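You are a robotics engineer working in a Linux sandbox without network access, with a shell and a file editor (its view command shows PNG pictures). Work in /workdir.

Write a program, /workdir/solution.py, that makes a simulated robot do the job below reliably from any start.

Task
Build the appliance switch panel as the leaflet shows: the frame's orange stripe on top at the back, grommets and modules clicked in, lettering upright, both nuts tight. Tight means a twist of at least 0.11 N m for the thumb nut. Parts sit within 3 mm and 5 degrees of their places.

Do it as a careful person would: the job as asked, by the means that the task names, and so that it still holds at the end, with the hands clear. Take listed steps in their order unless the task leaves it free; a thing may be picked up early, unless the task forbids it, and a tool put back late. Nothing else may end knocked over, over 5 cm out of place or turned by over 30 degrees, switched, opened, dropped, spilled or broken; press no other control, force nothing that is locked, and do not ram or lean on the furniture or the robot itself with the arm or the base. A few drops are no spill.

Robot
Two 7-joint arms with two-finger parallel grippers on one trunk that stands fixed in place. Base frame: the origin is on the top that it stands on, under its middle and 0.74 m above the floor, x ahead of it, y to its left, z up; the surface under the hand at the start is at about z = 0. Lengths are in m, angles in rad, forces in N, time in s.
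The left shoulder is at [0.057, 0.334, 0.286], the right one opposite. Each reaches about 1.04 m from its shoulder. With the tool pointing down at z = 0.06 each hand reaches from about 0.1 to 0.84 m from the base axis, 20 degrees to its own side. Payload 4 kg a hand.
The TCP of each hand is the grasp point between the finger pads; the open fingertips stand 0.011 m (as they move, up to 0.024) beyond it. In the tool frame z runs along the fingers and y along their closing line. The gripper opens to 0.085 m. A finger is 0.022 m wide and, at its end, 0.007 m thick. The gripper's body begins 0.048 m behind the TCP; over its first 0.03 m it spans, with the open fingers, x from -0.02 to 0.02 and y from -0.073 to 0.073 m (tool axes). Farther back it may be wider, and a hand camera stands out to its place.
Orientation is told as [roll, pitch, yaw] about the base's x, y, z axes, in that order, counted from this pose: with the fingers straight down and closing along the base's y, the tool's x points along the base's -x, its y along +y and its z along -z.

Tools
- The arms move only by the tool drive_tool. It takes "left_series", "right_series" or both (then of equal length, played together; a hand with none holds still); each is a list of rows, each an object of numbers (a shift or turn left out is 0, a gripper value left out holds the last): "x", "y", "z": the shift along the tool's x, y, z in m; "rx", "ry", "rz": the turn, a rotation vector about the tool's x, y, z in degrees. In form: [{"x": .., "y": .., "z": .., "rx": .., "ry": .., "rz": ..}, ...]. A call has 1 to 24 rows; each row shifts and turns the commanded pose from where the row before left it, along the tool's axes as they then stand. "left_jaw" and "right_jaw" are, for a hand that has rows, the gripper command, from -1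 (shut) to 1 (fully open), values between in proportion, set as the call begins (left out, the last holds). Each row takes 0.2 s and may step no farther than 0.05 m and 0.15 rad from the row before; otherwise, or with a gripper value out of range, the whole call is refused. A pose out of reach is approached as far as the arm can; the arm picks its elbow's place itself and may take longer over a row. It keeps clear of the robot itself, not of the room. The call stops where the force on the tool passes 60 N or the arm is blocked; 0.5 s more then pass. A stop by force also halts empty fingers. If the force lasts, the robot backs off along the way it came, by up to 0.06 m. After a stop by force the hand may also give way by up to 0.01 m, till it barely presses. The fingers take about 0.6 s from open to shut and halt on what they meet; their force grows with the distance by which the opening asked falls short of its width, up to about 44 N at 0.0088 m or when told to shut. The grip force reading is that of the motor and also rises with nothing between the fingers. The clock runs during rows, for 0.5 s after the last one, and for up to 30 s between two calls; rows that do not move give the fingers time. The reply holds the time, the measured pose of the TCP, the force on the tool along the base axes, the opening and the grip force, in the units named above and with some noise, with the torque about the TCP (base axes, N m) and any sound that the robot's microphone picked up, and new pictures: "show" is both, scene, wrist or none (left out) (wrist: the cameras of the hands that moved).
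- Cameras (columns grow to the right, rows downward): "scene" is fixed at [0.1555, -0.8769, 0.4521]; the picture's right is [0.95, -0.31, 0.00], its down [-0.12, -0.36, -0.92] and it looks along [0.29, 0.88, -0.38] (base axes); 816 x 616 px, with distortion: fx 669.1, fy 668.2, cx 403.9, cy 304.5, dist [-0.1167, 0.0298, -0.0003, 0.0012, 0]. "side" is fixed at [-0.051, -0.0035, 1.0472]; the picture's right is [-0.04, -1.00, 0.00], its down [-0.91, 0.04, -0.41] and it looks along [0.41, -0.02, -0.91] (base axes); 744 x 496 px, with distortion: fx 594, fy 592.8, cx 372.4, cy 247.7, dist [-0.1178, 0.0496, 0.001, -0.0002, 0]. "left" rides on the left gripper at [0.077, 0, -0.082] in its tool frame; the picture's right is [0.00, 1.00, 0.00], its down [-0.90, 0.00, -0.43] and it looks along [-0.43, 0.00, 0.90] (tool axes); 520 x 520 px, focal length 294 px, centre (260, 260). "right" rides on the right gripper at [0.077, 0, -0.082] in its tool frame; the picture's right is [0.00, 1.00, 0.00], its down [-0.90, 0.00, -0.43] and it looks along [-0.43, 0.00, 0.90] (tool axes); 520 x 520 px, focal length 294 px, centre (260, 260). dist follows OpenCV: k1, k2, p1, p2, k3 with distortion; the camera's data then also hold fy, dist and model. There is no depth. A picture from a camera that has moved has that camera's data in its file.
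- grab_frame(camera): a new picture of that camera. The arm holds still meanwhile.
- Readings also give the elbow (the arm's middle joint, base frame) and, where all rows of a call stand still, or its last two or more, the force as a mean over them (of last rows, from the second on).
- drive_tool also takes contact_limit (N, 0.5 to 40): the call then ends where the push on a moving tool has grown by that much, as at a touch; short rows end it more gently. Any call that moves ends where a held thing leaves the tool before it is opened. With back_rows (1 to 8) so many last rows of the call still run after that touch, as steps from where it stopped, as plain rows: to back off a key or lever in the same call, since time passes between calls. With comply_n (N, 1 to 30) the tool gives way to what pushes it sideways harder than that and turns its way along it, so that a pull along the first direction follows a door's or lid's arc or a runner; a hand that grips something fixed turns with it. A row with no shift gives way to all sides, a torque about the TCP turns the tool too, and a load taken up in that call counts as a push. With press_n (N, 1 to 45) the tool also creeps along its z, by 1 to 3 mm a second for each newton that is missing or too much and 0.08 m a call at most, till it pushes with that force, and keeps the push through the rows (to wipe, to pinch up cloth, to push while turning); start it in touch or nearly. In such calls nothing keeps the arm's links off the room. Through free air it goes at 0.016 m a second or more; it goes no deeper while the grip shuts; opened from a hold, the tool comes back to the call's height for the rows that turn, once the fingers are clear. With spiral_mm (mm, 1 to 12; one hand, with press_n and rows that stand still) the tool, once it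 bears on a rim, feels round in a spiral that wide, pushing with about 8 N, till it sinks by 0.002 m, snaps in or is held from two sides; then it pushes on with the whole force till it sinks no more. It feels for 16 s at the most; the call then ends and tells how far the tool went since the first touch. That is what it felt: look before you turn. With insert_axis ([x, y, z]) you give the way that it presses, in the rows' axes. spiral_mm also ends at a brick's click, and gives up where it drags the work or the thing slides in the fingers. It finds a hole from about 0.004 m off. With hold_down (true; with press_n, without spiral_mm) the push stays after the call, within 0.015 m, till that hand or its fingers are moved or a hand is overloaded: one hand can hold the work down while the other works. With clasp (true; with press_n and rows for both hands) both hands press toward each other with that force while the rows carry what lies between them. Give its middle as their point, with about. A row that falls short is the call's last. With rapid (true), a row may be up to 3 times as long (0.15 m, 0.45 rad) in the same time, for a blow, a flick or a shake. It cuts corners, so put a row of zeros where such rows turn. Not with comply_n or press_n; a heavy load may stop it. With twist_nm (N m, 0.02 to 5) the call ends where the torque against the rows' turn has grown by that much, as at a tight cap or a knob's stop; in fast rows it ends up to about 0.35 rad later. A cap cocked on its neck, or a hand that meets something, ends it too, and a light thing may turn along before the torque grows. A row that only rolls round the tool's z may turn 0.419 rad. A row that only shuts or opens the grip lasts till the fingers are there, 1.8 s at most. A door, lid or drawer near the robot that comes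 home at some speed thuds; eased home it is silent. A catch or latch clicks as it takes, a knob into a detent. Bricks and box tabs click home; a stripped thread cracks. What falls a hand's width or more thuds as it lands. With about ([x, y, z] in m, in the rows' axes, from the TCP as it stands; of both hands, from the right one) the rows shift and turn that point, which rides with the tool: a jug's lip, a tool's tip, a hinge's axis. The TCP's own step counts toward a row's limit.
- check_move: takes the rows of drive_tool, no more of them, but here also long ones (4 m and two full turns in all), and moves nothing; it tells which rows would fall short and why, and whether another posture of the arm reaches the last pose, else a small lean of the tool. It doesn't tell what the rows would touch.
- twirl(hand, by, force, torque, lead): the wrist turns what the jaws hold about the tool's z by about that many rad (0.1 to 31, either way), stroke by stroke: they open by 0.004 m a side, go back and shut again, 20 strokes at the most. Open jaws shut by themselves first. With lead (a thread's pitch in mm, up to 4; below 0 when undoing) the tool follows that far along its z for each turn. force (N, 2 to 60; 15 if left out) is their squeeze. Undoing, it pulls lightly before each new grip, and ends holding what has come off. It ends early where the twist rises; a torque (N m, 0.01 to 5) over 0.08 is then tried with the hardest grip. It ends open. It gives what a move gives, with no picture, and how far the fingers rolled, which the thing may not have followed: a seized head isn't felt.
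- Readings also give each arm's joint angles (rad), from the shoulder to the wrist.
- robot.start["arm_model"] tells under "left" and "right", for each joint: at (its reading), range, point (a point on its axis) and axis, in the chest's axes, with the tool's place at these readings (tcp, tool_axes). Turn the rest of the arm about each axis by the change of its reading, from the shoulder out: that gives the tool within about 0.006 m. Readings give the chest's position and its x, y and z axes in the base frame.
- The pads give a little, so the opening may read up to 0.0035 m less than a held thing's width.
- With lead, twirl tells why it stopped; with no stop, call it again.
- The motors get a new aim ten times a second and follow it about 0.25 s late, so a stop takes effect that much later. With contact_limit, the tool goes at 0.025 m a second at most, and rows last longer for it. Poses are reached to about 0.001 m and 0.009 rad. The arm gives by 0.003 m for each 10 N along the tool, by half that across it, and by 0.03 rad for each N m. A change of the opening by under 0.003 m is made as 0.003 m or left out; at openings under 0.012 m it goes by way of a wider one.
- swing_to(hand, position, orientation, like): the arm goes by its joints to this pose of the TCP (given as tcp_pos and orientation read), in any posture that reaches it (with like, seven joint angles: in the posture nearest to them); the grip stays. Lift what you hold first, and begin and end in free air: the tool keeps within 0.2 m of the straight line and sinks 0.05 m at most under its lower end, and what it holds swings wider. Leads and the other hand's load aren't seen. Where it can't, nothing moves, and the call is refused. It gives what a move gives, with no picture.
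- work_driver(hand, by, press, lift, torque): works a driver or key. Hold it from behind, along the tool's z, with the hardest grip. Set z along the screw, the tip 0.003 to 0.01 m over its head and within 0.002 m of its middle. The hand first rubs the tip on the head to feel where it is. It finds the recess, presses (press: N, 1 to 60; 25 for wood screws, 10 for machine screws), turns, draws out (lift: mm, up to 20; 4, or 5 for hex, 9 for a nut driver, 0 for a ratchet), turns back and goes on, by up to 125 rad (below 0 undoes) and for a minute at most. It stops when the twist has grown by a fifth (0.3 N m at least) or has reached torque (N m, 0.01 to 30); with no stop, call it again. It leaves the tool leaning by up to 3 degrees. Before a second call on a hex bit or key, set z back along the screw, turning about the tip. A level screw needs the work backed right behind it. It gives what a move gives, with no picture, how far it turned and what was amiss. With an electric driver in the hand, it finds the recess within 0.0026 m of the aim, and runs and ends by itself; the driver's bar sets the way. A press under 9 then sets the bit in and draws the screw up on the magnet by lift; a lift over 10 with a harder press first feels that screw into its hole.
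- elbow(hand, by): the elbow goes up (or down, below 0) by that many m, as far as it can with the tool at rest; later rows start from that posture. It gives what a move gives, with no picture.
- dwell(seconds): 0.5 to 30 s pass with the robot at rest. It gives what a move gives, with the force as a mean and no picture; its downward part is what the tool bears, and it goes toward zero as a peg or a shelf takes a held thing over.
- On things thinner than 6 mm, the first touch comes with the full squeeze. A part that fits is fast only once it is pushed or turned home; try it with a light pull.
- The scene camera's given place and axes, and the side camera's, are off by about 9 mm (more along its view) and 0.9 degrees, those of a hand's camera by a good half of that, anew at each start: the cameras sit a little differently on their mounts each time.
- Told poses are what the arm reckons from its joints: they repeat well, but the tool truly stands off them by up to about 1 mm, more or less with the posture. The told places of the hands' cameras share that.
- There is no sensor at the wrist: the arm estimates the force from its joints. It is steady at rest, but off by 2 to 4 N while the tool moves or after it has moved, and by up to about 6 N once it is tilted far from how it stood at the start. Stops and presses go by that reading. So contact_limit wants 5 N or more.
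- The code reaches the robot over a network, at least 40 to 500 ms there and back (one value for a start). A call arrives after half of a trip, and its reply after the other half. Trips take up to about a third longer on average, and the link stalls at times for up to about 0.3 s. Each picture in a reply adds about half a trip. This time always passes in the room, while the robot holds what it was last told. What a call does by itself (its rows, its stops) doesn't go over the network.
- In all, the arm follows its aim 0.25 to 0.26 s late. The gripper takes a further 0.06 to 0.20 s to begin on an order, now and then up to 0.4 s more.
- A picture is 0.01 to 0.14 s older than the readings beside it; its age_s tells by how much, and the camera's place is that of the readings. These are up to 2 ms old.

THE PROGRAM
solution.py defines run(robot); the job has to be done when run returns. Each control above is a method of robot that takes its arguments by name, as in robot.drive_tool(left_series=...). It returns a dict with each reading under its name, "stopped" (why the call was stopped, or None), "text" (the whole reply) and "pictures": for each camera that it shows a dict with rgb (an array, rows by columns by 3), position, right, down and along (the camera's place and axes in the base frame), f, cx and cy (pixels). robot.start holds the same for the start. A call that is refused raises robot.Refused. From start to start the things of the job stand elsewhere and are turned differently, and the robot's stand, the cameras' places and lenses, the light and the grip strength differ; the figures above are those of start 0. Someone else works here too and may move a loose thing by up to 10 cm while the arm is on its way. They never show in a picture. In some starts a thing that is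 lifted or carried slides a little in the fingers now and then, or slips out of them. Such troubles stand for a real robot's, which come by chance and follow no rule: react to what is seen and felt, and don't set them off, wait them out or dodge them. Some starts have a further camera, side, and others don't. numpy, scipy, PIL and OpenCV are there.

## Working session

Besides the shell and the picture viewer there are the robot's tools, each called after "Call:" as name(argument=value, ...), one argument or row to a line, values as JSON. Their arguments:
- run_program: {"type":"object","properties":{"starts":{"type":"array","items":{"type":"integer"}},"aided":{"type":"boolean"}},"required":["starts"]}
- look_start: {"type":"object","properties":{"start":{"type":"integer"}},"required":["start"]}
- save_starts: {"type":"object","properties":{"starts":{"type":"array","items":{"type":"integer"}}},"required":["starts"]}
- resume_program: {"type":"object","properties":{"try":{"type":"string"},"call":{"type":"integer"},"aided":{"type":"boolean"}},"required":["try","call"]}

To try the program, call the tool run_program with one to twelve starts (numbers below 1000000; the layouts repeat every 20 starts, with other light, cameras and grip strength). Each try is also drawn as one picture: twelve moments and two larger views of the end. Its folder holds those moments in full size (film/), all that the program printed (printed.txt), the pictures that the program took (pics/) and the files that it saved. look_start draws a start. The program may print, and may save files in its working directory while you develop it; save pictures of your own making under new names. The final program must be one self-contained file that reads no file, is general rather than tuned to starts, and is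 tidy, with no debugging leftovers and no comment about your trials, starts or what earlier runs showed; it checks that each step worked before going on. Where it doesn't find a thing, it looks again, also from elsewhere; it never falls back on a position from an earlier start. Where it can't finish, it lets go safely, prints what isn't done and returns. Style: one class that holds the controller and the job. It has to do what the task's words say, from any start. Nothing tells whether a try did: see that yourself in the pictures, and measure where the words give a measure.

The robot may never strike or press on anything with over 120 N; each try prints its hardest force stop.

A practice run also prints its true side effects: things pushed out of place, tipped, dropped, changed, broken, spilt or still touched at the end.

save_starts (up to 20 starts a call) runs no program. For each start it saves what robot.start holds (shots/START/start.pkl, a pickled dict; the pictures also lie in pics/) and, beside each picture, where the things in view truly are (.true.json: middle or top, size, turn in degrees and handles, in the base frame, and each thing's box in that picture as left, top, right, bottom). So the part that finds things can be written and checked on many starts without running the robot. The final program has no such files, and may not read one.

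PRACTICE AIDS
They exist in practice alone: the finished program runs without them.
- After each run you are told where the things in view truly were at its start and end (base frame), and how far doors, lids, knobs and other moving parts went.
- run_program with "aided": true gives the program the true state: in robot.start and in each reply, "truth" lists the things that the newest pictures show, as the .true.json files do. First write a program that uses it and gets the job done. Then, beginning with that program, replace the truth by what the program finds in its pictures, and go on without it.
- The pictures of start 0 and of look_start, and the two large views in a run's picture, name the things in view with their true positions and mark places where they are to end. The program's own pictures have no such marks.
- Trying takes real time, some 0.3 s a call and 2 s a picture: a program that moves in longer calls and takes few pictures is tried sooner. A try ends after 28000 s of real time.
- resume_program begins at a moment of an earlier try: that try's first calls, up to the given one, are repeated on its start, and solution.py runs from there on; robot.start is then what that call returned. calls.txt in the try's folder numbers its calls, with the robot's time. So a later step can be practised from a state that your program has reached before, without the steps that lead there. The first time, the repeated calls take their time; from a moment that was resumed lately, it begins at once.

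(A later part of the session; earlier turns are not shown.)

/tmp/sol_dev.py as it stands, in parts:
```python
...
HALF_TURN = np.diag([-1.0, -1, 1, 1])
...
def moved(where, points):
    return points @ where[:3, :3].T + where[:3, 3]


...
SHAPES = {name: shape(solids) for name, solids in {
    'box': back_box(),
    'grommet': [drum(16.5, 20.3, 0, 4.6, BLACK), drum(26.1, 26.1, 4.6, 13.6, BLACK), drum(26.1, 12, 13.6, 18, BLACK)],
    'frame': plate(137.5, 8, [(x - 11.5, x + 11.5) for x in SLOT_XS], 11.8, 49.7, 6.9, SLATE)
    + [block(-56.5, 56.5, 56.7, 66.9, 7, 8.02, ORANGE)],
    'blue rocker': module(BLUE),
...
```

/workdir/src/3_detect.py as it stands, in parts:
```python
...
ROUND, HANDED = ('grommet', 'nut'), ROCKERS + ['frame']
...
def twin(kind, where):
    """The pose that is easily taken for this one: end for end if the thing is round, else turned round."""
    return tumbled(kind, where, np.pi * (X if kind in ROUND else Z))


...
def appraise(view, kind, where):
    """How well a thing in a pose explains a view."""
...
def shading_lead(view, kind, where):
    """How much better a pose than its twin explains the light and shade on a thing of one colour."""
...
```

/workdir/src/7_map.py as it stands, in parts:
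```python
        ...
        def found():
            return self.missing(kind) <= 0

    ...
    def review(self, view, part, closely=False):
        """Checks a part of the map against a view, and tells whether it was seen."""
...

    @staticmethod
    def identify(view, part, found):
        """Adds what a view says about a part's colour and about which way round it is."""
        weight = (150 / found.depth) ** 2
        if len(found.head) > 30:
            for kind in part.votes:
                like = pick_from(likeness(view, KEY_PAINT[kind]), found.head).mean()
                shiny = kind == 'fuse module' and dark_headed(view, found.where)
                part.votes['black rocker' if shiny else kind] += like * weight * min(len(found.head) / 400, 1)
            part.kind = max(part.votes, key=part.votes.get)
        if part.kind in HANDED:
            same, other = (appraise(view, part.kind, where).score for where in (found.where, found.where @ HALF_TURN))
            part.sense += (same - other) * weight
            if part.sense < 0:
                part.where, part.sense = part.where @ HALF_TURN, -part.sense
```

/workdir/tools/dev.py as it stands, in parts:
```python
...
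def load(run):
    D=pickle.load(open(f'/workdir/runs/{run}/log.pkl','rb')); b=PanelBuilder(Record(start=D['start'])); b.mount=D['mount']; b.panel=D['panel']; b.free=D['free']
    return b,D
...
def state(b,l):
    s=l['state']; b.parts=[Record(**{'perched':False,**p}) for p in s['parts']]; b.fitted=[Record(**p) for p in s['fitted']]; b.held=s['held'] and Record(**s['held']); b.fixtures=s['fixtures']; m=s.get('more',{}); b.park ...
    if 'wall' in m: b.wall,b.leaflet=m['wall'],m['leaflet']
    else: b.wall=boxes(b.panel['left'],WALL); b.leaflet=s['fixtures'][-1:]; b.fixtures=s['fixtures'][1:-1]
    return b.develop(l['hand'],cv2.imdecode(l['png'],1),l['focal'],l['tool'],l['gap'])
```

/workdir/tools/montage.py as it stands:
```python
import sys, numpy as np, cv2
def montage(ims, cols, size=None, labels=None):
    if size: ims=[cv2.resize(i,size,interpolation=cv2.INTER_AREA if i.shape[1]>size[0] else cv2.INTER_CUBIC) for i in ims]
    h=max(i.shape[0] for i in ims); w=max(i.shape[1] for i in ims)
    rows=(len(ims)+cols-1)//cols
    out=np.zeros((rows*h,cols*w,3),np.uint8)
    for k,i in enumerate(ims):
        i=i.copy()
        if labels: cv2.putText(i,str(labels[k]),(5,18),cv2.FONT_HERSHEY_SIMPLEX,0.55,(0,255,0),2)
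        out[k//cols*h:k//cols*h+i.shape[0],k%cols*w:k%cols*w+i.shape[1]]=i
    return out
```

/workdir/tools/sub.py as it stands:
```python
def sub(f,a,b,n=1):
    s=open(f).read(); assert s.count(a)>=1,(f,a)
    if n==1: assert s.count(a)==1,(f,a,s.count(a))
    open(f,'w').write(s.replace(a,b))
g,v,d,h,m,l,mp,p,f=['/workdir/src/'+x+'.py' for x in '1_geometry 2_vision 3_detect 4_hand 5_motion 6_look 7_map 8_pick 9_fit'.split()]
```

```bash
cd /workdir; cat src/9_*.py; cat tools/drops.py; cat tools/debug.py
```

```text
    # ------------------------------------------------------------ fitting

    def seat_in(self, view, kind, at):
        """A part's seat, corrected by how the things that form it show in a view."""
        panel = self.panel[view.hand]
        bases = [('box', (0, 0, 0), 0.8)]
        if kind in ROCKERS + CARRIERS + ['fuse module']:
            bases = [('frame', (0, 0, RIM_TOP), 1.2)] + [('fuse module', (*at[:2], 44), 0.5)] * (kind in CARRIERS)
        for base, place, slack in bases:
            model, where = SHAPES[base], panel @ pose(place)
            others = [self.room_of(part) for part in self.fitted if apart(part.where, where)[0] > 5]
            clear = behind(view, np.vstack(others + [self.load(view.tool)]), model, where)
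            freedom = np.diag([0.001, 0.001, 0.006, slack, slack, 0.1])
            where = align([clear], model, where, freedom, (3, 2, 1.5, 1, 1))
            if edge_support(clear, model, where) > 0.45:
                panel = where @ inverse(pose(place))
        return panel @ pose(at)

    def take_aim(self, kind, at):
        """Brings the held part over its seat, and gives the seat as the hand's camera sees it."""
        part, hand = self.held, self.held.hand
        view = None
        for _ in range(6):
            strain, spin, waiting = self.approach(hand, kind, at, part.grip)
            if part.kind != kind:
                raise Setback(f'the {kind} in the hand turned out to be a {part.kind}')
            if strain >= 40 or -waiting[2, 2] < (0.9 if kind in OUTLINES else 0.98):
                raise Setback(f'the {kind} cannot be fitted in this grip')
            distance, angle = apart(self.tool(hand), waiting)
            if view and distance < 4 and angle < 0.06:
                return self.seat_in(view, kind, at) @ spin
            view = None
            if distance < 25 and angle < 0.3:
                self.follow(hand, [waiting])
                view = self.inspect()
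            elif self.travel(hand, waiting):
                view = self.inspect()
        raise Setback(f'the {kind} could not be brought over its seat')

    def lower(self, hand, goal, entry):
        """Lowers the held part straight into its seat until it touches, and gives how high it then stands."""
        self.follow(hand, [lifted(goal, self.tool(hand)[2, 3] - goal[2, 3])])
        if not self.follow(hand, [lifted(goal, entry + 3)], contact_limit=10):
            self.settle(hand, lifted(goal, entry + 3), 0.25)
            self.follow(hand, [lifted(goal, -1.5)], contact_limit=8)
        return self.tool(hand)[2, 3] - goal[2, 3]

    def press(self, hand, goal, force, **options):
        """Pushes the held part straight down, and gives how high it then stands."""
        downward = [float(value) for value in -self.tool(hand)[2, :3]]
        if options:
            options['insert_axis'] = downward
        self.play(hand, [STILL] * 6, press_n=force, **options)
        return self.tool(hand)[2, 3] - goal[2, 3]

    def insert(self, kind, at):
        """Puts the held part into its seat and drives it home, and gives the seat."""
        hand, (entry, force) = self.held.hand, ENTRIES[family(kind)]
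        entry -= at[2]
        for attempt in range(4):
            seat = self.take_aim(kind, at)
            goal = seat @ self.held.grip
            self.heard = ''
            rise = self.lower(hand, goal, entry)
            if attempt and entry - (7 if kind in CARRIERS else 2.5) < rise < entry + 2.5:
                rise = self.press(hand, goal, force, spiral_mm=3)
            if rise < entry - 2.5 or kind == 'grommet' and rise < entry + 1:
                if kind == 'nut':
                    return seat
                for _ in range(2):
                    if 'snap' not in self.heard and (rise > 0.7 or force > 20):
                        rise = self.press(hand, goal, force)
                    if 'snap' in self.heard or rise < 1.2 and force < 45:
                        return seat
                if rise < 0.7:
                    return seat
            self.rise(hand, entry + 12 - rise)
        raise Setback(f'the {kind} would not go into its seat')

    def push_home(self, hand, kind, seat):
        """Presses on a part with the shut fingers, in case it slid back in the grip. Gives how high it then stands."""
        top = moved(seat, SHAPES[kind].span[2, 1] * Z)
        goal = pose(top + finger_length(0) * Z, hand_axes(split_axes(self.tool(hand)[:3, :3])[1]))
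        self.follow(hand, [lifted(goal, 10)], 0)
        self.follow(hand, [goal], contact_limit=8)
        rise = self.press(hand, goal, ENTRIES[family(kind)][1])
        self.rise(hand, 15)
        return rise

    def lay_on(self, kind, at):
        """Lowers the cover until the fingers all but touch the carriers; they and the studs guide it the rest of the way."""
        hand = self.held.hand
        seat = self.take_aim(kind, at)
        goal = seat @ self.held.grip
        tips = np.vstack([box_corners(box) for box in hand_boxes(goal, self.held.width)[[0, 3]]])
        goal = lifted(goal, CARRIER_TOP + 0.8 - tips[:, 2].min())
        self.follow(hand, [lifted(goal, 8)])
        self.settle(hand, lifted(goal, 8), 0.25)
        self.follow(hand, [goal], contact_limit=8)
        return seat

    def tighten(self, seat):
        """Runs the held nut down its stud, until a fresh grip no longer turns it and it shows on the cover."""
        nut, self.held = self.held, None
        hand, empty_grips = nut.hand, 0
        for angle in [3] + [12] * 9:
            stopped = self.note(self.robot.twirl(hand=hand, by=angle, force=15, torque=NUT_TORQUE, lead=0.4)) or ''
            firm = 'torque' in stopped and abs(self.reading['fingers rolled']) < 0.5
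            empty_grips = empty_grips + 1 if 'nothing' in stopped else 0
            self.set_gap(hand, nut.width + 8)
            axes = hand_axes(split_axes(self.tool(hand)[:3, :3])[1])
            self.settle(hand, pose((*seat[:2, 3], self.panel[hand][2, 3] + NUT_GRIP + finger_length(nut.width)), axes))
            if firm and self.seen_in_seat(hand, 'nut', seat):
                self.held = nut
                return
            if empty_grips > 1:
                break
        self.lose(nut, seat)
        raise Setback('the nut did not run down its stud')

    def seen_in_seat(self, hand, kind, seat):
        """Looks whether a part sits in its seat."""
        view = self.unblocked(self.photo(hand), kind, seat)
        if kind in CARRIERS:
            return appraise(view, kind, seat).match > 0.35
        where = align([view], SHAPES[kind], seat, np.diag([0.02, 0.02, 0.02, 1, 1, 2]), (5, 3, 2, 1.5, 1, 1))
        distance, angle = apart(where, seat)
        return edge_support(view, SHAPES[kind], where) > 0.4 and distance < 3 and angle < 0.06

    def fit(self, kind, at):
        """Fits the held part, lets go and looks that it stays."""
        part, hand = self.held, self.held.hand
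        seat = self.panel[hand] @ pose(at)
        if kind == 'cover':
            seat = self.lay_on(kind, at)
        elif kind != 'nut' or np.linalg.norm((part.where - seat)[:2, 3]) > 3:
            seat = self.insert(kind, at)
        if kind == 'nut':
            self.tighten(seat)
        self.release(25)
        home = kind != 'grommet'
        if kind in CARRIERS or kind == 'grommet' and 'snap' not in self.heard:
            home &= -4 < self.push_home(hand, kind, seat) < 1.5
        self.follow(hand, [lifted(self.tool(hand), max(150 - self.tool(hand)[2, 3], 20))], part.width + 7)
        if not (kind == 'nut' or 'snap' in self.heard or home and self.seen_in_seat(hand, kind, seat)):
            self.lose(part, seat)
            raise Setback(f'the {kind} does not sit as it should')
        part.where = seat
        self.fitted.append(part)

    def fell_into_place(self, kind, at):
        """Counts the frame or the cover as fitted where it was found on its seat, and tells whether it was."""
        part, seat = next(part for part in self.parts if part.kind == kind), self.panel['left'] @ pose(at)
        for spin in spins(kind):
            if within(part.where, seat @ spin, 2.5, 0.04):
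                self.forget(part)
                self.fitted.append(part)
                return True
        return False

    # ------------------------------------------------------------ the job

    def step(self, kind, at):
        """Finds a part of a kind and fits it, however often it has to be set down or found again."""
        self.refused, self.landings = [], []
        for _ in range(24):
            try:
                if self.held:
                    self.set_down()
                if self.lost:
                    lost, self.lost = self.lost, None
                    self.recover(lost.kind, lost.spot)
                if not any(part.kind == kind for part in self.parts):
                    self.recover(kind, self.panel['left'][:3, 3])
                if kind in OUTLINES and self.fell_into_place(kind, at):
                    return
                plan = self.choose(kind, at)
                aim = self.pick(plan, at if plan.aim == 'fit' else None)
                if aim == 'fit':
                    self.fit(kind, at)
                    return
                if aim == 'free':
                    self.let_go()
            except Setback as setback:
                print(f'Trying again, since {setback}.')
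                self.back_off()
        raise RuntimeError(f'the {kind} could not be fitted')

    def back_off(self):
        for hand in set(HANDS) - self.parked:
            with suppress(Setback):
                if self.tool(hand)[2, 3] < 120:
                    self.rise(hand, 130 - self.tool(hand)[2, 3])

    def build(self):
        try:
            self.survey()
            for kind, at in STEPS[len(self.fitted):]:
                self.step(kind, at)
            print('The panel is built.')
        except (RuntimeError, self.robot.Refused) as error:
            print(f'Stopped, since {error}. Not fitted:', ', '.join(kind for kind, _ in STEPS[len(self.fitted):]))
        self.withdraw()

    def withdraw(self):
        """Puts down what is still held and takes both hands away."""
        with suppress(Setback, RuntimeError, self.robot.Refused):
            self.refused = []
            if self.held:
                self.let_go()
        with suppress(Setback, self.robot.Refused):
            self.back_off()
            for hand in HANDS:
                self.park(hand)


def run(robot):
    PanelBuilder(robot).build()

def EXPERIMENT(b, P):
    rng = np.random.default_rng(int(1e4 * abs(b.reading['left_tcp_pos'][0]) + b.robot.start['pictures']['left']['rgb'].sum() % 1000))
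    CH = globals().get('CHANCE') or {'grommet': 0.6, 'frame': 0.8, 'rocker': 0.25, 'module': 0.25, 'carrier': 0.4, 'cover': 0.8, 'nut': 0.6}
    mode = [None]; ta, pl = b.take_aim, b.play
    def drop(hand, rows, how):
        part = b.held; b.held = None; mode[0] = None
        pl(hand, rows, part.width + 8)
        P('DROP', how, part.kind, 'at', moved(inverse(b.panel[hand]), b.tool(hand)[:3, 3]).round())
        b.lose(part, b.tool(hand)); raise Setback('dropped')
    def take_aim(kind, at):
        if mode[0] == 'panel':
            part = b.held; hand = part.hand
            waiting = b.approach(hand, kind, at, part.grip)[2]
            off = rng.normal(0, 30 if kind not in OUTLINES else 20, 3) * (1, 1, 0) * (rng.random() > 0.25) + Z * rng.uniform(0, 15)
            if b.travel(hand, pose(off) @ waiting): drop(hand, [STILL] * 3, 'panel')
        return ta(kind, at)
    def play(hand, rows, gap=None, **o):
        if mode[0] == 'route' and b.held and b.held.hand == hand and not o and gap is None and len(rows) > 5 and b.tool(hand)[2, 3] < 90:
            k = rng.integers(1, len(rows) - 1); pl(hand, rows[:k]); drop(hand, rows[k:k + 2], 'route')
        return pl(hand, rows, gap, **o)
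    b.take_aim, b.play = take_aim, play
    b.survey()
    for kind, at in STEPS[len(b.fitted):]:
        mode[0] = rng.choice(['panel', 'route']) if rng.random() < CH[family(kind)] else None
        try: b.step(kind, at)
        except RuntimeError as e:
            P('FAIL', e)
            if kind in ('frame', 'fuse module', 'cover'): break
            if b.held: b.set_gap(b.held.hand, 60); b.held = None
            for q in b.parts:
                if q.kind == kind and q.perched: b.forget(q)
            b.lost = None; b.fitted.append(Record(kind=kind, where=pose((0, 0, -300)))); b.back_off()
    b.withdraw()


def run(robot):
    import time, pickle, traceback, zlib
    import sys; OUT = sys.stdout; sys.stdout = open('dbg.txt', 'w', buffering=1)
    np.set_printoptions(precision=1, suppress=True, linewidth=200)
    RES = globals().get('RESUME')
    if RES:
        def off(l): return abs(l['t'] - robot.start['time']) + np.linalg.norm(l['tool'][:3, 3] - 1000 * np.array(robot.start[l['hand'] + '_tcp_pos']))
        D = min((pickle.load(open('/workdir/runs/%s/log.pkl' % r, 'rb')) for r in RES), key=lambda D: min(map(off, D['log']))); l = min(D['log'], key=off); s = l['state']; print('resumed', l['tag'], l['t'], off(l))
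        b = PanelBuilder(Record(start=D['start'])); b.robot = robot; b.reading = robot.start; b.mount = D['mount']; b.panel = D['panel']; b.free = D['free']
        b.parts = [Record(**{'perched': False, **p}) for p in s['parts']]; b.fitted = [Record(**p) for p in s['fitted']]; b.held = s['held'] and Record(**{'perched': False, **s['held']}); b.fixtures = s['fixtures']
        for k, v in s.get('more', {}).items(): setattr(b, k, v)
        if b.lost: b.lost = Record(**b.lost)
        if 'more' not in s: b.parked = {HANDS[l['hand'] == 'left']}
        b.survey = lambda: None; START = D['start']
    else: b = PanelBuilder(robot); START = dict(robot.start)
    LOG = []; t0 = time.time(); c0 = time.process_time(); tag = ['']
    def P(*a): print('%4.0f' % b.reading['time'], *a)
    def wrap(name, after=None, before=None):
        f = getattr(b, name)
        def g(*a, **k):
            old = tag[0]; tag[0] = name
            pre = before(*a, **k) if before else None
            try: r = f(*a, **k)
            finally: tag[0] = old
            if after: after(r, pre, *a, **k)
            return r
        setattr(b, name, g)
    def snap(): return dict(parts=[dict(vars(p)) for p in b.parts], fitted=[dict(vars(p)) for p in b.fitted], held=b.held and dict(vars(b.held)), fixtures=b.fixtures, more=dict(parked=set(b.parked), rests=list(b.rests), bench_tint=dict(b.bench_tint), lost=b.lost and dict(vars(b.lost)), wall=b.wall, leaflet=b.leaflet))
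    ph = b.photo
    def photo(hand):
        v = ph(hand)
        LOG.append(dict(tag=tag[0], hand=hand, png=cv2.imencode('.png', np.uint8(v.rgb))[1], focal=v.focal, tool=v.tool, gap=b.gap(hand), t=b.reading['time'], truth=b.reading.get('truth'), state=snap()))
        return v
    b.photo = photo
    def dlt(A, B):
        d = inverse(A) @ B
        return '%s %s' % (d[:3, 3], np.degrees(turn_vector(d[:3, :3])))
    def desc(p): return '%s@%s^%.1f' % (p.kind, p.where[:2, 3].round().astype(int), p.where[2, 2])
    wrap('survey', lambda r, pre: P('SURVEY', len(LOG), 'pics, panel', b.panel['left'][:3, 3], b.panel['right'][:3, 3], 'missing', {k: b.missing(k) for k in KEY_PAINT if b.missing(k)}, 'real %.0f' % (time.time() - t0)))
    wrap('choose', lambda r, pre, kind, at: P('PLAN', kind, r and '%s %s %s cost %.1f lean %.0f' % (desc(r.part), r.hand, {'fit': 'direct', 'stand': 'STAGE', 'free': 'FREE'}[r.aim], r.cost, np.degrees(np.arccos(min(-r.tool[2, 2], 1))))))
    wrap('pick', lambda r, pre, plan, at: P('  picked gap %.1f' % b.gap(plan.hand), r, 'moved %.1f' % apart(pre, plan.part.where)[0], '#%d' % (len(LOG) - 1)), lambda plan, at: plan.part.where)
    wrap('inspect', lambda v, pre: P('  inhand', dlt(inverse(pre), inverse(b.held.grip)), 'e%.2f' % edge_support(v, SHAPES[b.held.kind], v.tool @ inverse(b.held.grip)), '#%d' % (len(LOG) - 1)), lambda: b.held.grip)
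    wrap('seat_in', lambda r, pre, view, kind, at: P('  seat', dlt(b.panel[view.hand] @ pose(at), r)))
    wrap('lower', lambda r, pre, hand, goal, entry: P('  lower rise %.1f' % r, (b.tool(hand) - goal)[:2, 3], b.heard, str(b.reading['stopped'])[:30]))
    wrap('press', lambda r, pre, hand, goal, force, **o: P('  press', o, 'rise %.1f' % r, (b.tool(hand) - goal)[:2, 3], b.heard, str(b.reading['stopped'])[:60]))
    def seen(kind, seat):
        l = LOG[-1]; v = b.unblocked(b.develop(l['hand'], cv2.imdecode(l['png'], 1), l['focal'], l['tool'], l['gap']), kind, seat)
        w = align([v], SHAPES[kind], seat, np.diag([0.02, 0.02, 0.02, 1, 1, 2]), (5, 3, 2, 1.5, 1, 1)); return dlt(seat, w) + ' e%.2f' % edge_support(v, SHAPES[kind], w)
    wrap('seen_in_seat', lambda r, pre, hand, kind, seat: P('  SEATED' if r else '  NOT SEATED', seen(kind, seat), '#%d' % (len(LOG) - 1)))
    wrap('push_home', lambda r, pre, *a: P('  pushed home', b.heard))
    wrap('set_down', lambda r, pre: P('  set down', desc(b.parts[-1])))
    wrap('cross', lambda r, pre, hand, goal, gap=None: r or P('  no route', hand, goal[:3, 3], goal[:3, 2], np.array(b.reading[hand + '_joint angles'])))
    wrap('swing', lambda r, pre, hand, goal: np.abs(b.stance(hand).angles - goal.angles).max() > 0.25 and P('  swing off', hand, pre, goal.angles, b.stance(hand).angles), lambda hand, goal: b.stance(hand).angles)
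    wrap('let_go', lambda r, pre: P('  let go'))
    wrap('recover', lambda r, pre, kind, spot: P('  recovered', kind, spot, b.missing(kind), [desc(p) + ' z%.0f' % p.where[2, 3] for p in b.parts if p.kind == kind]))
    wrap('hunt', lambda r, pre, kind, spot: P('  hunt', kind, spot, r, '#%d-%d' % (pre, len(LOG) - 1)), lambda *a: len(LOG))
    wrap('look')
    tw = robot.twirl
    def twirl(**k):
        r = tw(**k); print('     twirl', r['fingers rolled'], r['strokes'], r['stopped'], 'z %.1f' % (1000 * r[k['hand'] + '_tcp_pos'][2]), r.get('heard')); return r
    robot.twirl = twirl
    CALLS = []
    def logged(name):
        f = getattr(robot, name)
        def g(**k):
            r = f(**k); CALLS.append((name, tag[0], k, {a: v for a, v in r.items() if a not in ('pictures', 'text') or (a == 'text' and name == 'check_move')})); return r
        setattr(robot, name, g)
    for name in ('drive_tool', 'check_move', 'swing_to', 'elbow', 'twirl'): logged(name)
    cm = robot.check_move
    def chk(**k):
        r = cm(**k)
        if 'fall short' in r['text']: P('  check', tag[0], r['text'][:150])
        return r
    robot.check_move = chk
    nt = b.note
    def note(reply):
        s = nt(reply)
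        if s and tag[0] not in ('lower', 'set_down') and 'twist' not in s: P('  stop in', tag[0], s[:110])
        if reply.get('heard') and tag[0] not in ('lower', 'press'): P('  heard in', tag[0], reply['heard'])
        return s
    b.note = note
    try: globals().get('EXPERIMENT', lambda b, P: b.build())(b, P)
    except Exception: traceback.print_exc(file=__import__('sys').stdout)
    finally:
        P('END fitted', len(b.fitted), 'pics', len(LOG), 'real %.0f cpu %.0f' % (time.time() - t0, time.process_time() - c0))
        sys.stdout = OUT; print('fitted', len(b.fitted))
        pickle.dump(dict(log=LOG, calls=CALLS, start=START, mount=b.mount, panel=b.panel, free=b.free, state=snap()), open('log.pkl', 'wb'))
```

```bash
cd /workdir; cat tools/dev.py; cat tools/hunts2.py; cat tools/dropsum.py; python3 tools/dropsum.py 026 | grep -i -E "start|grommet" | cut -c1-220 | head -70
```

```text
import sys,pickle,json,time,glob,os; sys.path.insert(0,'/workdir/tools')
import numpy as np, cv2
from montage import montage
np.set_printoptions(precision=2,suppress=True,linewidth=170)
src=''.join(open(f).read() for f in sorted(glob.glob('/workdir/src/[0-9]*.py')))
open('/tmp/sol_dev.py','w').write(src); sys.path.insert(0,'/tmp')
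from sol_dev import *
def over(view,items,size=240,pad=8,box=None,hidden=None):
    uv=[visible_edges(view,SHAPES[k] if isinstance(k,str) else k,T).pixels for k,T in items]
    uv=np.vstack(uv) if uv else np.zeros((0,2))
    if box is None:
        if not len(uv): box=(260,260,520)
        else: c=(uv.max(0)+uv.min(0))/2; box=(c[0],c[1],np.ptp(uv,axis=0).max()+2*pad)
    k=size/box[2]; A=np.array([[-k,0,size/2+k*box[0]],[0,-k,size/2+k*box[1]]])
    im=cv2.warpAffine(np.clip(view.rgb[...,::-1],0,255).astype('u1'),A,(size,size),flags=cv2.INTER_CUBIC)
    im=(255*(im/255.)**0.8).astype('u1')
    for q in uv@A[:,:2].T+A[:,2]: cv2.circle(im,tuple(int(round(a*8)) for a in q),6,(255,0,255),-1,cv2.LINE_AA,3)
    return im
def save(ims,cols,labels=None,name='a',size=None): cv2.imwrite(f'/workdir/view/{name}.png',montage(ims,cols,size,labels))
def rawview(p):
    A=Rotation.from_matrix(np.stack([p['right'],p['down'],p['along']],1)).as_matrix()
    v=Record(rgb=p['rgb'].astype('f4'),camera=pose(np.array(p['position'])*1000,A),focal=p['f'],centre=np.array([259.5,259.5]),likeness={})
    v.hidden=np.zeros((520,520),bool); v.hidden[305:,:160]=1; v.hidden[305:,360:]=1; v.hidden[470:]=1
    v.tints=tints(v.rgb); uv=np.stack(np.meshgrid(np.arange(0,520.,4),np.arange(0,520.,4)),-1); P=ground(v,uv,0)
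    m=(P[...,0]>100)&(P[...,0]<580)&(abs(P[...,1])<550)&~v.hidden[::4,::4]; v.bench=np.median(v.tints[::4,::4][m],0)
    return v
def truthpose(t):
    n=t['name'];k=[k for k in SHAPES if all(w in n for w in k.split())][0]
    if 'rocker' in n: k=' '.join(n.split()[:2])
    if 'carrier' in n: k=n.split()[0]+' carrier'
    c=np.array(t['centre'])*1000;y=np.radians(t['yaw'])
    R=turn(Z*y) if t['tilt']<45 else turn(Z*(y+np.pi))@turn(Y*np.radians(t['tilt']))
    return k,pose(c-R@SHAPES[k].middle,R)
def show(c): return '%s %s yaw %.0f up %.2f shown %.2f match %.2f leak %.2f worth %.2f edges %.2f'%(c.kind,np.round(c.where[:3,3]),np.degrees(bearing(c.where[:3,0] if abs(c.where[2,2])>.7 else c.where[:3,2])),c.where[2,2],c.shown,c.match,c.leak,c.worth,c.edges)
COLS=np.array([(120,140,160),(255,255,255),(128,128,0),(255,0,0),(0,230,230),(0,160,0),(40,40,40),(0,0,255),(30,60,120),(0,140,200),(150,80,150),(0,100,255),(255,0,255),(255,200,170),(90,90,90)],'u1')
def classes(v,paints=(BENCH,WHITE,BLUE,YELLOW,GREEN,BLACK,RED,BROWN,BRASS,SLATE,ORANGE,BOARD)):
    L=np.stack([likeness(v,p) for p in paints],2); im=COLS[np.array(paints)[L.argmax(2)]].copy(); im[L.max(2)<0.5]=(0,255,128); im[v.hidden]//=3
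    return im[::-1,::-1].copy()
def load(run):
    D=pickle.load(open(f'/workdir/runs/{run}/log.pkl','rb')); b=PanelBuilder(Record(start=D['start'])); b.mount=D['mount']; b.panel=D['panel']; b.free=D['free']
    return b,D
def dview(b,l): return b.develop(l['hand'],l['rgb'],l['focal'],l['tool'],l['gap'])
def drawboxes(im,v,B,col=(0,255,0)):
    for bx in B:
        P,d=project(v,box_corners(bx))
        for i in range(8):
            for k in (1,2,4):
                if not i&k and d[i]>1 and d[i|k]>1: cv2.line(im,tuple(int(a) for a in P[i]),tuple(int(a) for a in P[i|k]),col,1)
    return im
def bgr(v): return np.ascontiguousarray(v.rgb[...,::-1].astype('u1'))
def state(b,l):
    s=l['state']; b.parts=[Record(**{'perched':False,**p}) for p in s['parts']]; b.fitted=[Record(**p) for p in s['fitted']]; b.held=s['held'] and Record(**s['held']); b.fixtures=s['fixtures']; m=s.get('more',{}); b.parked=m.get('parked',set()); b.rests=m.get('rests',[])
    if 'wall' in m: b.wall,b.leaflet=m['wall'],m['leaflet']
    else: b.wall=boxes(b.panel['left'],WALL); b.leaflet=s['fixtures'][-1:]; b.fixtures=s['fixtures'][1:-1]
    return b.develop(l['hand'],cv2.imdecode(l['png'],1),l['focal'],l['tool'],l['gap'])
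exec(open('/workdir/tools/hunts.py').read().split("if __name__")[0])
for a in sys.argv[1:]:
    run,*ids=a.split(':'); b,D=load(run)
    for kind,spot,i,j in hunts(run):
        if ids and str(i) not in ids: continue
        views=[state(b,D['log'][n]) for n in range(i,j+1)]; b.held=None
        known=[moved(p.where,SHAPES[p.kind].middle) for p in b.parts+b.fitted]
        T={tuple(np.round(np.array(t['centre'])*1000)):t['tilt'] for n in range(i,j+1) for t in D['log'][n]['truth'] or [] if all(w in t['name'] for w in kind.split())}
        T={c:t for c,t in T.items() if min(np.linalg.norm(np.array(c)-k) for k in known)>7}
        t0=time.process_time(); s=b.locate(views,kind,spot)
        print(run,i,kind,'%.2f'%s.score,s.found[0].middle.round(),'tilt %.0f'%np.degrees(np.arccos(s.found[0].where[2,2])),'truth',{tuple(map(int,c)):t for c,t in T.items()},'cpu %.0f'%(time.process_time()-t0),flush=True)
import sys,glob,re
for d in sorted(glob.glob('/workdir/runs/%s_*'%sys.argv[1])):
    L=open(d+'/dbg.txt').read().split('\n'); print('==',d.split('/')[-1],L[-2][:60])
    cur=None
    def flush(t,res):
        global cur
        if cur: print('  %5s %-45s dt %4d hunts %s retries %d %s'%(cur['t'],cur['what'],t-cur['t'],''.join(cur['h']),cur['n'],res)); cur=None
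    t=0
    for l in L:
        m=re.match(r'\s*(\d+) ',l)
        if m: t=int(m.group(1))
        if ' DROP ' in l or 'slipped' in l:
            if cur: cur['what']+='+slip'
            else: cur=dict(t=t,what=re.sub(r'\s+',' ',l[5:].replace('DROP ',''))[:44] if 'DROP' in l else 'SLIP '+l[24:40],h=[],n=-1)
        if cur:
            if ' hunt ' in l: cur['h'].append('T' if 'True' in l else 'f')
            if 'Trying' in l: cur['n']+=1
            if 'FAIL' in l: flush(t,l[5:70])
            elif 'snap' in l or '  SEATED' in l: flush(t,'ok')
        elif 'FAIL' in l or 'Error' in l: print('   ',l[:100])
    flush(t,'?')
== 026_start22 5028 END fitted 18 pics 349 real 5427 cpu 490
    249 route grommet at [ 61. 6. 140.]               dt  736 hunts TTTTTTT retries 7 ok
   2467 SLIP grommet slipped                          dt  127 hunts T retries 1 ok
== 026_start24 1669 END fitted 15 pics 133 real 2495 cpu 390
    171 route grommet at [-26. 0. 127.]               dt  103 hunts T retries 0 ok
== 026_start26 4696 END fitted 15 pics 363 real 4988 cpu 488
    203 route grommet at [-26. 0. 128.]+slip          dt  999 hunts TTTTT retries 11 ok
   1228 panel grommet at [ 23. 23. 133.]+slip+slip    dt 2110 hunts TTTTTTTTTTTTTT retries 22 FAIL the grommet could not be fitted
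== 026_start27 1682 END fitted 15 pics 125 real 2526 cpu 397
    218 panel grommet at [-49. 65. 141.]              dt  321 hunts T retries 23 FAIL the grommet could not be fitted
== 026_start28 1662 END fitted 15 pics 111 real 2273 cpu 283
== 026_start30 1916 END fitted 15 pics 139 real 2716 cpu 435
    242 panel grommet at [ 26. -0. 137.]              dt   75 hunts T retries 0 ok
== 026_start31 3428 END fitted 15 pics 243 real 3951 cpu 513
    148 panel grommet at [-31. 19. 138.]              dt 1410 hunts TTTTTTTTT retries 15 ok
   1582 panel grommet at [ 26. -1. 138.]              dt  383 hunts TTT retries 3 ok
== 026_start32 3668 END fitted 15 pics 318 real 4219 cpu 368
    212 panel grommet at [-30. -27. 137.]             dt   66 hunts T retries 0 ok
    297 route grommet at [ 80. -151. 138.]            dt 2077 hunts T retries 23 FAIL the grommet could not be fitted
== 026_start34 3558 END fitted 18 pics 262 real 4446 cpu 618
    365 route grommet at [ 51. 105. 99.]              dt 1231 hunts TTT retries 12 ok
   1622 panel grommet at [ 46. -9. 135.]              dt  279 hunts TfT retries 0 ok
== 026_start35 4503 END fitted 15 pics 373 real 5106 cpu 894
    192 panel grommet at [-25. 1. 130.]               dt  261 hunts TTT retries 2 ok
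    472 route grommet at [ 26. -1. 127.]+slip         dt 1853 hunts TTTTTTTTTTTTTTTTTTTT retries 21 FAIL the grommet could not be fitted
== 026_start36 2467 END fitted 18 pics 170 real 3171 cpu 297
    214 panel grommet at [-22. -11. 133.]             dt  264 hunts TfT retries 3 FAIL no hand can take the grommet
== 026_start38  731 END fitted 2 pics 68 real 1341 cpu 251
    146 route grommet at [-12. -1. 139.]+slip         dt  155 hunts TT retries 1 ok
```

```bash
cd /workdir; export OMP_NUM_THREADS=1; cat > /tmp/e1.py <<'EOF'
exec(open('/workdir/tools/sub.py').read())
sub(mp,'''    @staticmethod
    def identify(view, part, found):''','''    def identify(self, view, part, found):''')
sub(mp,'''        if part.kind in HANDED:
            same, other = (appraise(view, part.kind, where).score for where in (found.where, found.where @ HALF_TURN))
            part.sense += (same - other) * weight
            if part.sense < 0:
                part.where, part.sense = part.where @ HALF_TURN, -part.sense
''','''        if part.kind in HANDED:
            same, other = (appraise(view, part.kind, where).score for where in (found.where, found.where @ HALF_TURN))
            part.sense += (same - other) * weight
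        elif part.kind == 'grommet' and part is not self.held and abs(found.where[2, 2]) > 0.5:
            part.sense += (shading_lead(view, part.kind, found.where) + 0.06 * found.where[2, 2]) * weight
        if part.sense < 0:
            part.where, part.sense = twin(part.kind, part.where), -part.sense
''')
EOF
python3 /tmp/e1.py; grep -n -i -E "grommet|picked|press|lower|SEAT|set down|let go" runs/026_start32/dbg.txt | sed -n 14,50p | cut -c1-200; grep -n -E "." runs/026_start26/dbg.txt | sed -n 1,40p | cut -c1-200
```

```text
19: 322   recovered grommet [213.7 -20.7   0. ] 0 ['grommet@[206 -57]^1.0 z-0']
20: 322 PLAN grommet grommet@[206 -57]^1.0 left direct cost 0.7 lean 0
21: 348   picked gap 26.0 fit moved 0.9 #29
23: 355   seat [0.4 0.  0.2] [-0.  0.  0.]
24: 364   lower rise 2.6 [-0.2  0.1]  stopped in row 1 (left hand): 
25: 366   press {} rise 0.9 [ 0.3 -0.5]  None
26: 368   press {} rise 0.2 [ 0.4 -1. ]  None
27: 375   press {} rise 1.7 [ 0.1 -0.3]  None
29:Trying again, since the grommet does not sit as it should.
30: 408   hunt grommet [364.5  33.9   0. ] True #31-35
31: 408   recovered grommet [364.5  33.9   0. ] 0 ['grommet@[364  34]^1.0 z18']
32: 408 PLAN grommet grommet@[364  34]^1.0 left direct cost 1.7 lean 2
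33: 418   picked gap 25.6 fit moved 0.3 #36
35: 421   seat [ 0.6 -0.2  0.2] [ 0.  0. -0.]
36: 430   lower rise 1.7 [ 0.4 -0.9]  None
37: 432   press {} rise 1.6 [ 0.5 -0.8]  None
38: 434   press {} rise 1.6 [ 0.5 -0.9]  None
40: 436   seat [0.6 0.  0.1] [-0.  0.  0.]
41: 446   lower rise 1.7 [ 0.  -0.5]  None
42: 447   press {} rise 1.7 [ 0.1 -0.4]  None
43: 449   press {} rise 1.7 [ 0.1 -0.5]  None
46: 454   seat [0.7 0.1 0.1] [-0.  0.  0.]
47: 464   lower rise 1.8 [ 0.2 -0.4]  stopped in row 1 (left hand): 
48: 466   press {} rise 1.7 [ 0.1 -0.4]  None
49: 467   press {} rise 1.7 [ 0.1 -0.4]  None
52: 473   seat [0.6 0.1 0.1] [-0.  0.  0.]
53: 482   lower rise 1.7 [ 0.1 -0.6]  None
54: 484   press {} rise 1.7 [ 0.4 -0.6]  None
55: 486   press {} rise 1.6 [ 0.4 -0.6]  None
56:Trying again, since the grommet would not go into its seat.
58: 497   set down grommet@[535 -15]^1.0
59: 497 PLAN grommet grommet@[535 -15]^1.0 left direct cost 0.0 lean 0
60: 506   picked gap 25.6 fit moved 1.5 #44
62: 509   seat [ 0.5 -0.   0. ] [-0.  0.  0.]
63: 515   lower rise 2.3 [ 0.3 -0.3]  stopped in row 1 (left hand): 
64: 517   press {} rise 2.0 [ 0.1 -0.4]  None
65: 518   press {} rise 2.0 [ 0.1 -0.4]  None
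1: 184 SURVEY 17 pics, panel [365.3 -39.8   0.1] [365.2 -39.7  -0.7] missing {} real 684
2: 184 PLAN grommet grommet@[ 376 -185]^1.0 right direct cost 0.8 lean 0
3: 198   picked gap 26.1 fit moved 0.8 #17
4: 203   heard in cross thud
5: 203 DROP route grommet at [-26.   0. 128.]
6:Trying again, since dropped.
7: 228   hunt grommet [365.5 -13.9   0. ] True #18-22
8: 228   recovered grommet [365.5 -13.9   0. ] 0 ['grommet@[ 226 -186]^1.0 z-0', 'grommet@[419 -24]^1.0 z18']
9: 228 PLAN grommet grommet@[419 -24]^1.0 right STAGE cost 12.3 lean 2
10:Trying again, since the grommet was not where it had been seen.
11: 260   hunt grommet [414.1 -23.6   0. ] True #24-28
12: 260   recovered grommet [414.1 -23.6   0. ] 0 ['grommet@[ 227 -186]^1.0 z-0', 'grommet@[418 -24]^1.0 z18']
13: 260 PLAN grommet grommet@[418 -24]^1.0 right direct cost 2.3 lean 1
14: 290   picked gap 26.1 fit moved 0.4 #29
15: 294   inhand [-0.9 -0.1  0.3] [-0.   0.7  0. ] e0.61 #30
16: 294   seat [-0.2 -0.   0. ] [0. 0. 0.]
17: 304   lower rise 1.5 [-0.5  0.1]  stopped in row 1 (right hand):
18: 306   press {} rise 0.7 [ 0.2 -0.4]  None
19: 308   press {} rise -1.1 [ 0.2 -0.1]  None
20: 314   stop in push_home stopped in row 1 (right hand): the force on the tool changed by as much as was asked; the commanded pose now l
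21: 316   press {} rise 2.9 [0.  0.8]  None
22: 317   pushed home 
23:Trying again, since the grommet does not sit as it should.
24: 343   hunt grommet [365.1 -13.5   0. ] True #31-35
25: 343   recovered grommet [365.1 -13.5   0. ] 0 ['grommet@[ 227 -186]^1.0 z-0', 'grommet@[365 -13]^1.0 z16']
26: 343 PLAN grommet grommet@[365 -13]^1.0 right direct cost 1.7 lean 1
27: 358   picked gap 25.7 fit moved 0.3 #36
28: 361   inhand [-1.  -0.1  0.3] [0.1 0.4 0. ] e0.57 #37
29: 361   seat [ 0.2  0.  -0. ] [-0. -0. -0.]
30: 372   lower rise 1.1 [-0.3  0.2]  stopped in row 1 (right hand):
31: 373   press {} rise -0.6 [0.2 1.3]  None
32: 375   press {} rise -1.0 [0.2 1.4]  None
33: 381   stop in push_home stopped in row 1 (right hand): the force on the tool changed by as much as was asked; the commanded pose now l
34: 383   press {} rise 2.9 [ 0.  -0.3]  None
35: 384   pushed home 
36:Trying again, since the grommet does not sit as it should.
37: 424   hunt grommet [365.2 -13.9   0. ] True #38-42
38: 424   recovered grommet [365.2 -13.9   0. ] 0 ['grommet@[ 227 -186]^1.0 z-0', 'grommet@[366 -13]^1.0 z16']
39: 424 PLAN grommet grommet@[366 -13]^1.0 right direct cost 2.6 lean 7
40: 440   picked gap 26.1 fit moved 0.3 #43
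```

```bash
cd /workdir; export OMP_NUM_THREADS=1; nproc; cat > /tmp/g1.py <<'EOF'
exec(open('/workdir/tools/dev.py').read())
for run in sys.argv[1:]:
    b,D=load(run); out=[]
    for n,l in enumerate(D['log']):
        if l['tag']!='pick': continue
        ps=[p for p in l['state']['parts'] if p['kind']=='grommet' and np.linalg.norm((p['where']-l['tool'])[:2,3])<40]
        if not ps: continue
        v=state(b,l); p=min((p for p in b.parts if p.kind=='grommet'),key=lambda p:np.linalg.norm((p.where-l['tool'])[:2,3]))
        mid=moved(p.where,SHAPES['grommet'].middle)
        T=[t['tilt'] for t in l['truth'] or [] if 'grommet' in t['name'] and np.linalg.norm(np.array(t['centre'])*1000-mid)<12]
        res=[]
        for flip in (0,1):
            q=Record(**vars(p)); q.votes=dict(p.votes); q.sense=0
            if flip: q.where=twin('grommet',q.where)
            b.parts=[x for x in b.parts if x is not p and getattr(x,'t',0)==0]+[q]; q.t=1
            ok=b.review(v,q,closely=True); res.append('%s%.0f(%.2f)'%('' if ok else '!',np.degrees(np.arccos(q.where[2,2])),q.sense))
        out.append('#%d%s T%s %s'%(n,'p'*p.perched,T[:1],' '.join(res)))
    print(run,' | '.join(out),flush=True)
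EOF
ls -d runs/026_* runs/025_* | xargs -n1 basename | xargs -P 4 -n 1 python3 /tmp/g1.py 2>&1 | cut -c1-1300
```

```text
1
Traceback (most recent call last):
  File "/tmp/g1.py", line 1, in <module>
    exec(open('/workdir/tools/dev.py').read())
    ~~~~^^^^^^^^^^^^^^^^^^^^^^^^^^^^^^^^^^^^^^
  File "<string>", line 36, in <module>
NameError: name 'BENCH' is not defined
025_start18 #13 T[] 1(0.42) 0(0.42) | #15 T[] 0(0.38) 0(0.37)
025_start15 #17 T[] 0(0.23) 0(0.22) | #19 T[] 0(0.41) 0(0.46)
025_start16 #17 T[] 0(0.39) 0(0.40) | #19 T[] 0(0.25) 0(0.24)
025_start13 #16 T[] 1(0.23) 0(0.23) | #18 T[] 1(0.43) 0(0.40)
025_start2 #12 T[] 0(0.40) 0(0.39) | #14 T[] 1(0.55) 0(0.56)
025_start19 #18 T[] 0(0.31) 0(0.31) | #20 T[] 0(0.34) 0(0.35)
025_start21 #17 T[] 0(0.30) 0(0.31) | #19 T[] 0(0.45) 0(0.45)
025_start20 #17 T[] 1(0.42) 0(0.39) | #19 T[] 1(0.36) 0(0.33) | #20 T[] !1(0.00) !179(0.00) | #21 T[] 0(0.39) 0(0.38)
025_start23 #18 T[] 0(0.38) 0(0.38) | #20 T[] 0(0.43) 0(0.43)
025_start9 #18 T[] 0(0.23) 0(0.24) | #20 T[] 1(0.25) 0(0.26)
025_start5 #18 T[] 0(0.46) 0(0.48) | #20 T[] 0(0.61) 0(0.60) | #22 T[] 0(0.37) 0(0.36)
026_start24 #12 T[0] 0(0.37) 0(0.37) | #14 T[0] 0(0.45) 0(0.44) | #20p T[71] 73(0.00) 107(0.00) | #22 T[0] 0(0.33) 0(0.32) | #24 T[90] 90(0.00) 90(0.00) | #26 T[0] 0(0.32) 0(0.33)
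026_start27 #18 T[0] 0(0.50) 0(0.52) | #24p T[180] 176(0.03) 176(0.17) | #25p T[180] 176(0.15) 176(0.15) | #26p T[180] 4(0.01) 176(0.09) | #27p T[180] 176(0.14) 176(0.13) | #28p T[180] 176(0.01) 176(0.10) | #29p T[180] 176(0.11) 176(0.15) | #30p T[180] 4(0.05) 4(0.05) | #31p T[180] 176(0.02) 176(0.02) | #32p T[180] 176(0.02) 4(0.01) | #33p T[180] 177(0.10) 177(0.08) | #34p T[180] 177(0.20) 177(0.18) | #35p T[180] 177(0.14) 177(0.20) | #36p T[180] 177(0.30) 177(0.29) | #37p T[180] 177(0.16) 177(0.20) | #38p T[180] 177(0.27) 177(0.30) | #39p T[180] 178(0.11) 178(0.16) | #40p T[180] 178(0.10) 178(0.10) | #41p T[180] 178(0.13) 178(0.15) | #42p T[180] 178(0.29) 178(0.28) | #43p T[180] 2(0.05) 2(0.05) | #44p T[180] 2(0.05) 2(0.05) | #45p T[180] 178(0.00) 178(0.01) | #46p T[180] 2(0.03) 2(0.03) | #47 T[0] 1(0.49) 0(0.50)
026_start28 #17 T[0] 0(0.41) 0(0.39) | #19 T[0] 0(0.37) 0(0.38)
026_start30 #16 T[0] 1(0.40) 0(0.40) | #18 T[0] 1(0.32) 0(0.31) | #24p T[0] 3(0.04) 3(0.04)
026_start22 #17 T[0] 0(0.39) 0(0.38) | #23p T[180] 11(0.15) 11(0.14) | #30p T[178] 176(0.09) 176(0.10) | #39p T[179] 178(0.17) 178(0.17) | #46p T[180] 178(0.12) 178(0.14) | #56p T[179] 179(0.02) 179(0.03) | #63p T[174] 6(0.01) 6(0.02) | #70p T[180] 178(0.07) 178(0.06) | #76 T[0] 0(0.26) 0(0.26) | #78 T[180] 180(0.07) 180(0.07) | #87p T[180] 177(0.10) 177(0.10) | #93 T[180] 180(0.06) 180(0.05) | #99 T[180] 180(0.13) 180(0.13) | #105 T[180] 180(0.15) 180(0.15) | #111 T[180] 180(0.08) 180(0.07) | #124p T[179] 2(0.02) 2(0.03) | #134p T[179] 176(0.17) 176(0.13) | #144p T[180] 179(0.03) 179(0.05) | #153p T[179] 177(0.11) 177(0.10) | #159 T[180] 180(0.10) 180(0.10) | #165 T[180] 180(0.09) 180(0.09) | #172 T[180] 180(0.11) 180(0.11) | #180p T[180] 179(0.06) 179(0.06) | #187p T[179] 177(0.21) 177(0.18) | #193 T[180]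 180(0.17) 180(0.16) | #199 T[17] 0(0.03) !180(0.00) | #207p T[0] 2(0.02) 2(0.02)
026_start26 #17 T[0] 0(0.44) 0(0.44) | #23p T[180] !7(0.00) !173(0.00) | #29p T[180] 179(0.01) 179(0.01) | #36p T[178] 179(0.19) 179(0.24) | #43p T[180] 7(0.02) 174(0.03) | #50p T[179] 174(0.07) 174(0.02) | #59 T[180] 180(0.25) 180(0.26) | #61 T[180] 180(0.29) 180(0.28) | #69 T[180] 180(0.15) 180(0.14) | #78 T[180] 180(0.20) 180(0.18) | #87 T[180] 180(0.23) 180(0.21) | #96 T[180] 180(0.11) 180(0.11) | #105 T[0] 0(0.35) 0(0.34) | #107 T[180] 180(0.05) 180(0.05) | #113p T[180] 177(0.13) 177(0.08) | #122p T[180] 177(0.19) 177(0.23) | #129p T[179] 8(0.09) 8(0.00) | #136p T[179] 179(0.14) 179(0.16) | #143p T[179] 1(0.01) 1(0.04) | #152p T[180] 177(0.32) 177(0.38) | #159p T[170] 173(0.02) 173(0.00) | #166 T[180] 180(0.20) 180(0.19) | #174 T[180] 180(0.14) 180(0.14) | #180p T[180] 178(0.31) 178(0.20) | #187p T[180] 173(0.01) 173(0.01) | #194p T[180] 177(0.20) 177(0.26) | #201p T[180] 9(0.10) 171(0.00) | #208p T[152] !13(0.00) !167(0.00) | #214p T[152] 154(0.07) 154(0.06) | #217 T[180] 180(0.22) 180(0.22) | #224 T[180] 180(0.08) 180(0.08) | #232 T[180] 180(0.20) 180(0.20) | #241p T[180] 177(0.05) 177(0.06) | #249 T[180] 180(0.27) 180(0.26) | #258 T[180] 180(0.09) 180(0.08) | #267 T[180] 180(0.23) 180(0.22)
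026_start31 #12 T[0] 0(0.33) 0(0.37) | #18p T[180] !1(0.00) !179(0.00) | #24p T[180] !5(0.00) !175(0.00) | #30p T[180] !5(0.00) !175(0.00) | #35p T[180] 175(0.21) 175(0.21) | #42p T[169] 169(0.03) 169(0.04) | #49p T[178] 176(0.23) 176(0.29) | #57p T[179] 175(0.25) 175(0.28) | #64p T[179] 174(0.14) 175(0.24) | #74p T[180] 177(0.12) 177(0.15) | #80 T[180] 180(0.30) 180(0.30) | #86 T[180] 180(0.38) 180(0.38) | #92 T[180] 180(0.26) 180(0.24) | #98 T[180] 180(0.30) 180(0.31) | #104 T[180] 180(0.32) 180(0.29) | #110 T[180] 180(0.29) 180(0.30) | #116 T[0] 0(0.25) 0(0.27) | #118 T[180] 180(0.24) 180(0.23) | #124p T[46] 17(0.03) !163(0.00) | #130 T[48] 0(0.05) !180(0.00) | #137p T[37] 8(0.13) !172(0.00) | #145p T[20] 21(0.43) 21(0.33)
026_start36 #17 T[0] 1(0.35) 0(0.34) | #19 T[0] 0(0.31) 0(0.30) | #25p T[0] 178(0.03) 178(0.02) | #46p T[0] 1(0.08) 1(0.08) | #47p T[0] 1(0.04) 1(0.04) | #48p T[0] 1(0.37) 1(0.32)
026_start34 #27 T[0] 0(0.22) 0(0.22) | #33p T[180] 180(0.38) 180(0.36) | #42 T[180] 180(0.29) 180(0.27) | #50 T[180] 180(0.32) 180(0.32) | #57p T[179] 177(0.35) 177(0.26) | #64p T[180] 174(0.17) 174(0.10) | #73 T[180] 180(0.10) 180(0.10) | #82 T[180] 180(0.17) 180(0.17) | #91 T[180] 180(0.10) 180(0.10) | #99 T[180] 180(0.05) 180(0.04) | #108 T[180] 180(0.05) 180(0.05) | #117 T[180] 180(0.23) 180(0.22) | #126 T[180] 180(0.23) 180(0.22) | #135 T[0] 1(0.28) 0(0.27) | #137 T[180] 180(0.15) 180(0.15) | #143p T[96] 98(0.00) 82(0.00) | #164p T[31] 31(0.39) !149(0.00) | #166 T[0] 0(0.25) 0(0.25)
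026_start38 #13 T[0] 0(0.32) 0(0.33) | #19p T[47] 49(0.36) 49(0.34) | #25p T[0] 1(0.33) 1(0.32) | #27 T[0] 0(0.11) 0(0.11)
026_start35 #17 T[0] 0(0.14) 0(0.13) | #23p T[180] 175(0.14) 175(0.33) | #30p T[177] 171(0.31) 171(0.31) | #37p T[180] 10(0.10) !170(0.00) | #39 T[0] 1(0.28) 0(0.28) | #41 T[180] 180(0.11) 180(0.11) | #47p T[11] 12(0.48) 11(0.36) | #54p T[0] 3(0.12) 3(0.08) | #61p T[180] 179(0.28) 179(0.30) | #63 T[180] 180(0.28) 180(0.28) | #72 T[180] 180(0.30) 180(0.30) | #81 T[180] 180(0.32) 180(0.28) | #94p T[180] 177(0.38) 177(0.42) | #101p T[179] 179(0.51) 179(0.56) | #110p T[176] 173(0.33) 173(0.30) | #117p T[180] 175(0.30) 175(0.19) | #124p T[180] 175(0.03) 175(0.08) | #131p T[179] 178(0.26) 178(0.23) | #138p T[180] 176(0.24) 176(0.18) | #145p T[180] 175(0.28) 175(0.26) | #153p T[179] 175(0.05) 175(0.09) | #160p T[175] 172(0.01) 172(0.01) | #168p T[179] 176(0.01) 4(0.00) | #175p T[173] 171(0.01) 171(0.03) | #182p T[179] 179(0.40) 180(0.40) | #189p T[179] 178(0.24) 177(0.17) | #196p T[179] 179(0.06) 178(0.08) | #203p T[179] 8(0.03) 8(0.02) | #212p T[179] 6(0.05) 6(0.04)
026_start32 #19 T[0] 0(0.44) 0(0.45) | #25p T[0] 2(0.36) 3(0.16) | #27 T[0] 0(0.33) 0(0.33) | #29 T[180] 180(0.09) 180(0.08) | #36p T[180] 178(0.31) 178(0.28) | #44 T[180] 180(0.06) 180(0.06) | #53 T[180] 180(0.17) 180(0.18) | #62 T[180] 180(0.26) 180(0.26) | #71 T[180] 180(0.11) 180(0.10) | #80 T[180] 180(0.21) 180(0.21) | #88 T[180] 180(0.07) 180(0.07) | #96 T[180] 180(0.28) 180(0.27) | #105 T[180] 0(0.02) 0(0.02) | #114 T[180] 180(0.19) 180(0.18) | #123 T[180] 180(0.14) 180(0.12) | #131 T[180] 180(0.19) 180(0.19) | #140 T[180] 180(0.19) 180(0.19) | #149 T[180] 180(0.07) 180(0.06) | #157 T[180] 180(0.13) 180(0.13) | #166 T[180] 180(0.19) 180(0.19) | #175 T[180] 180(0.11) 180(0.12) | #184 T[180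] 180(0.07) 180(0.06) | #193 T[180] 180(0.09) 180(0.10) | #202 T[180] 0(0.01) 0(0.00) | #211 T[180] 180(0.23) 180(0.23) | #220 T[180] 180(0.12) 180(0.12)
```

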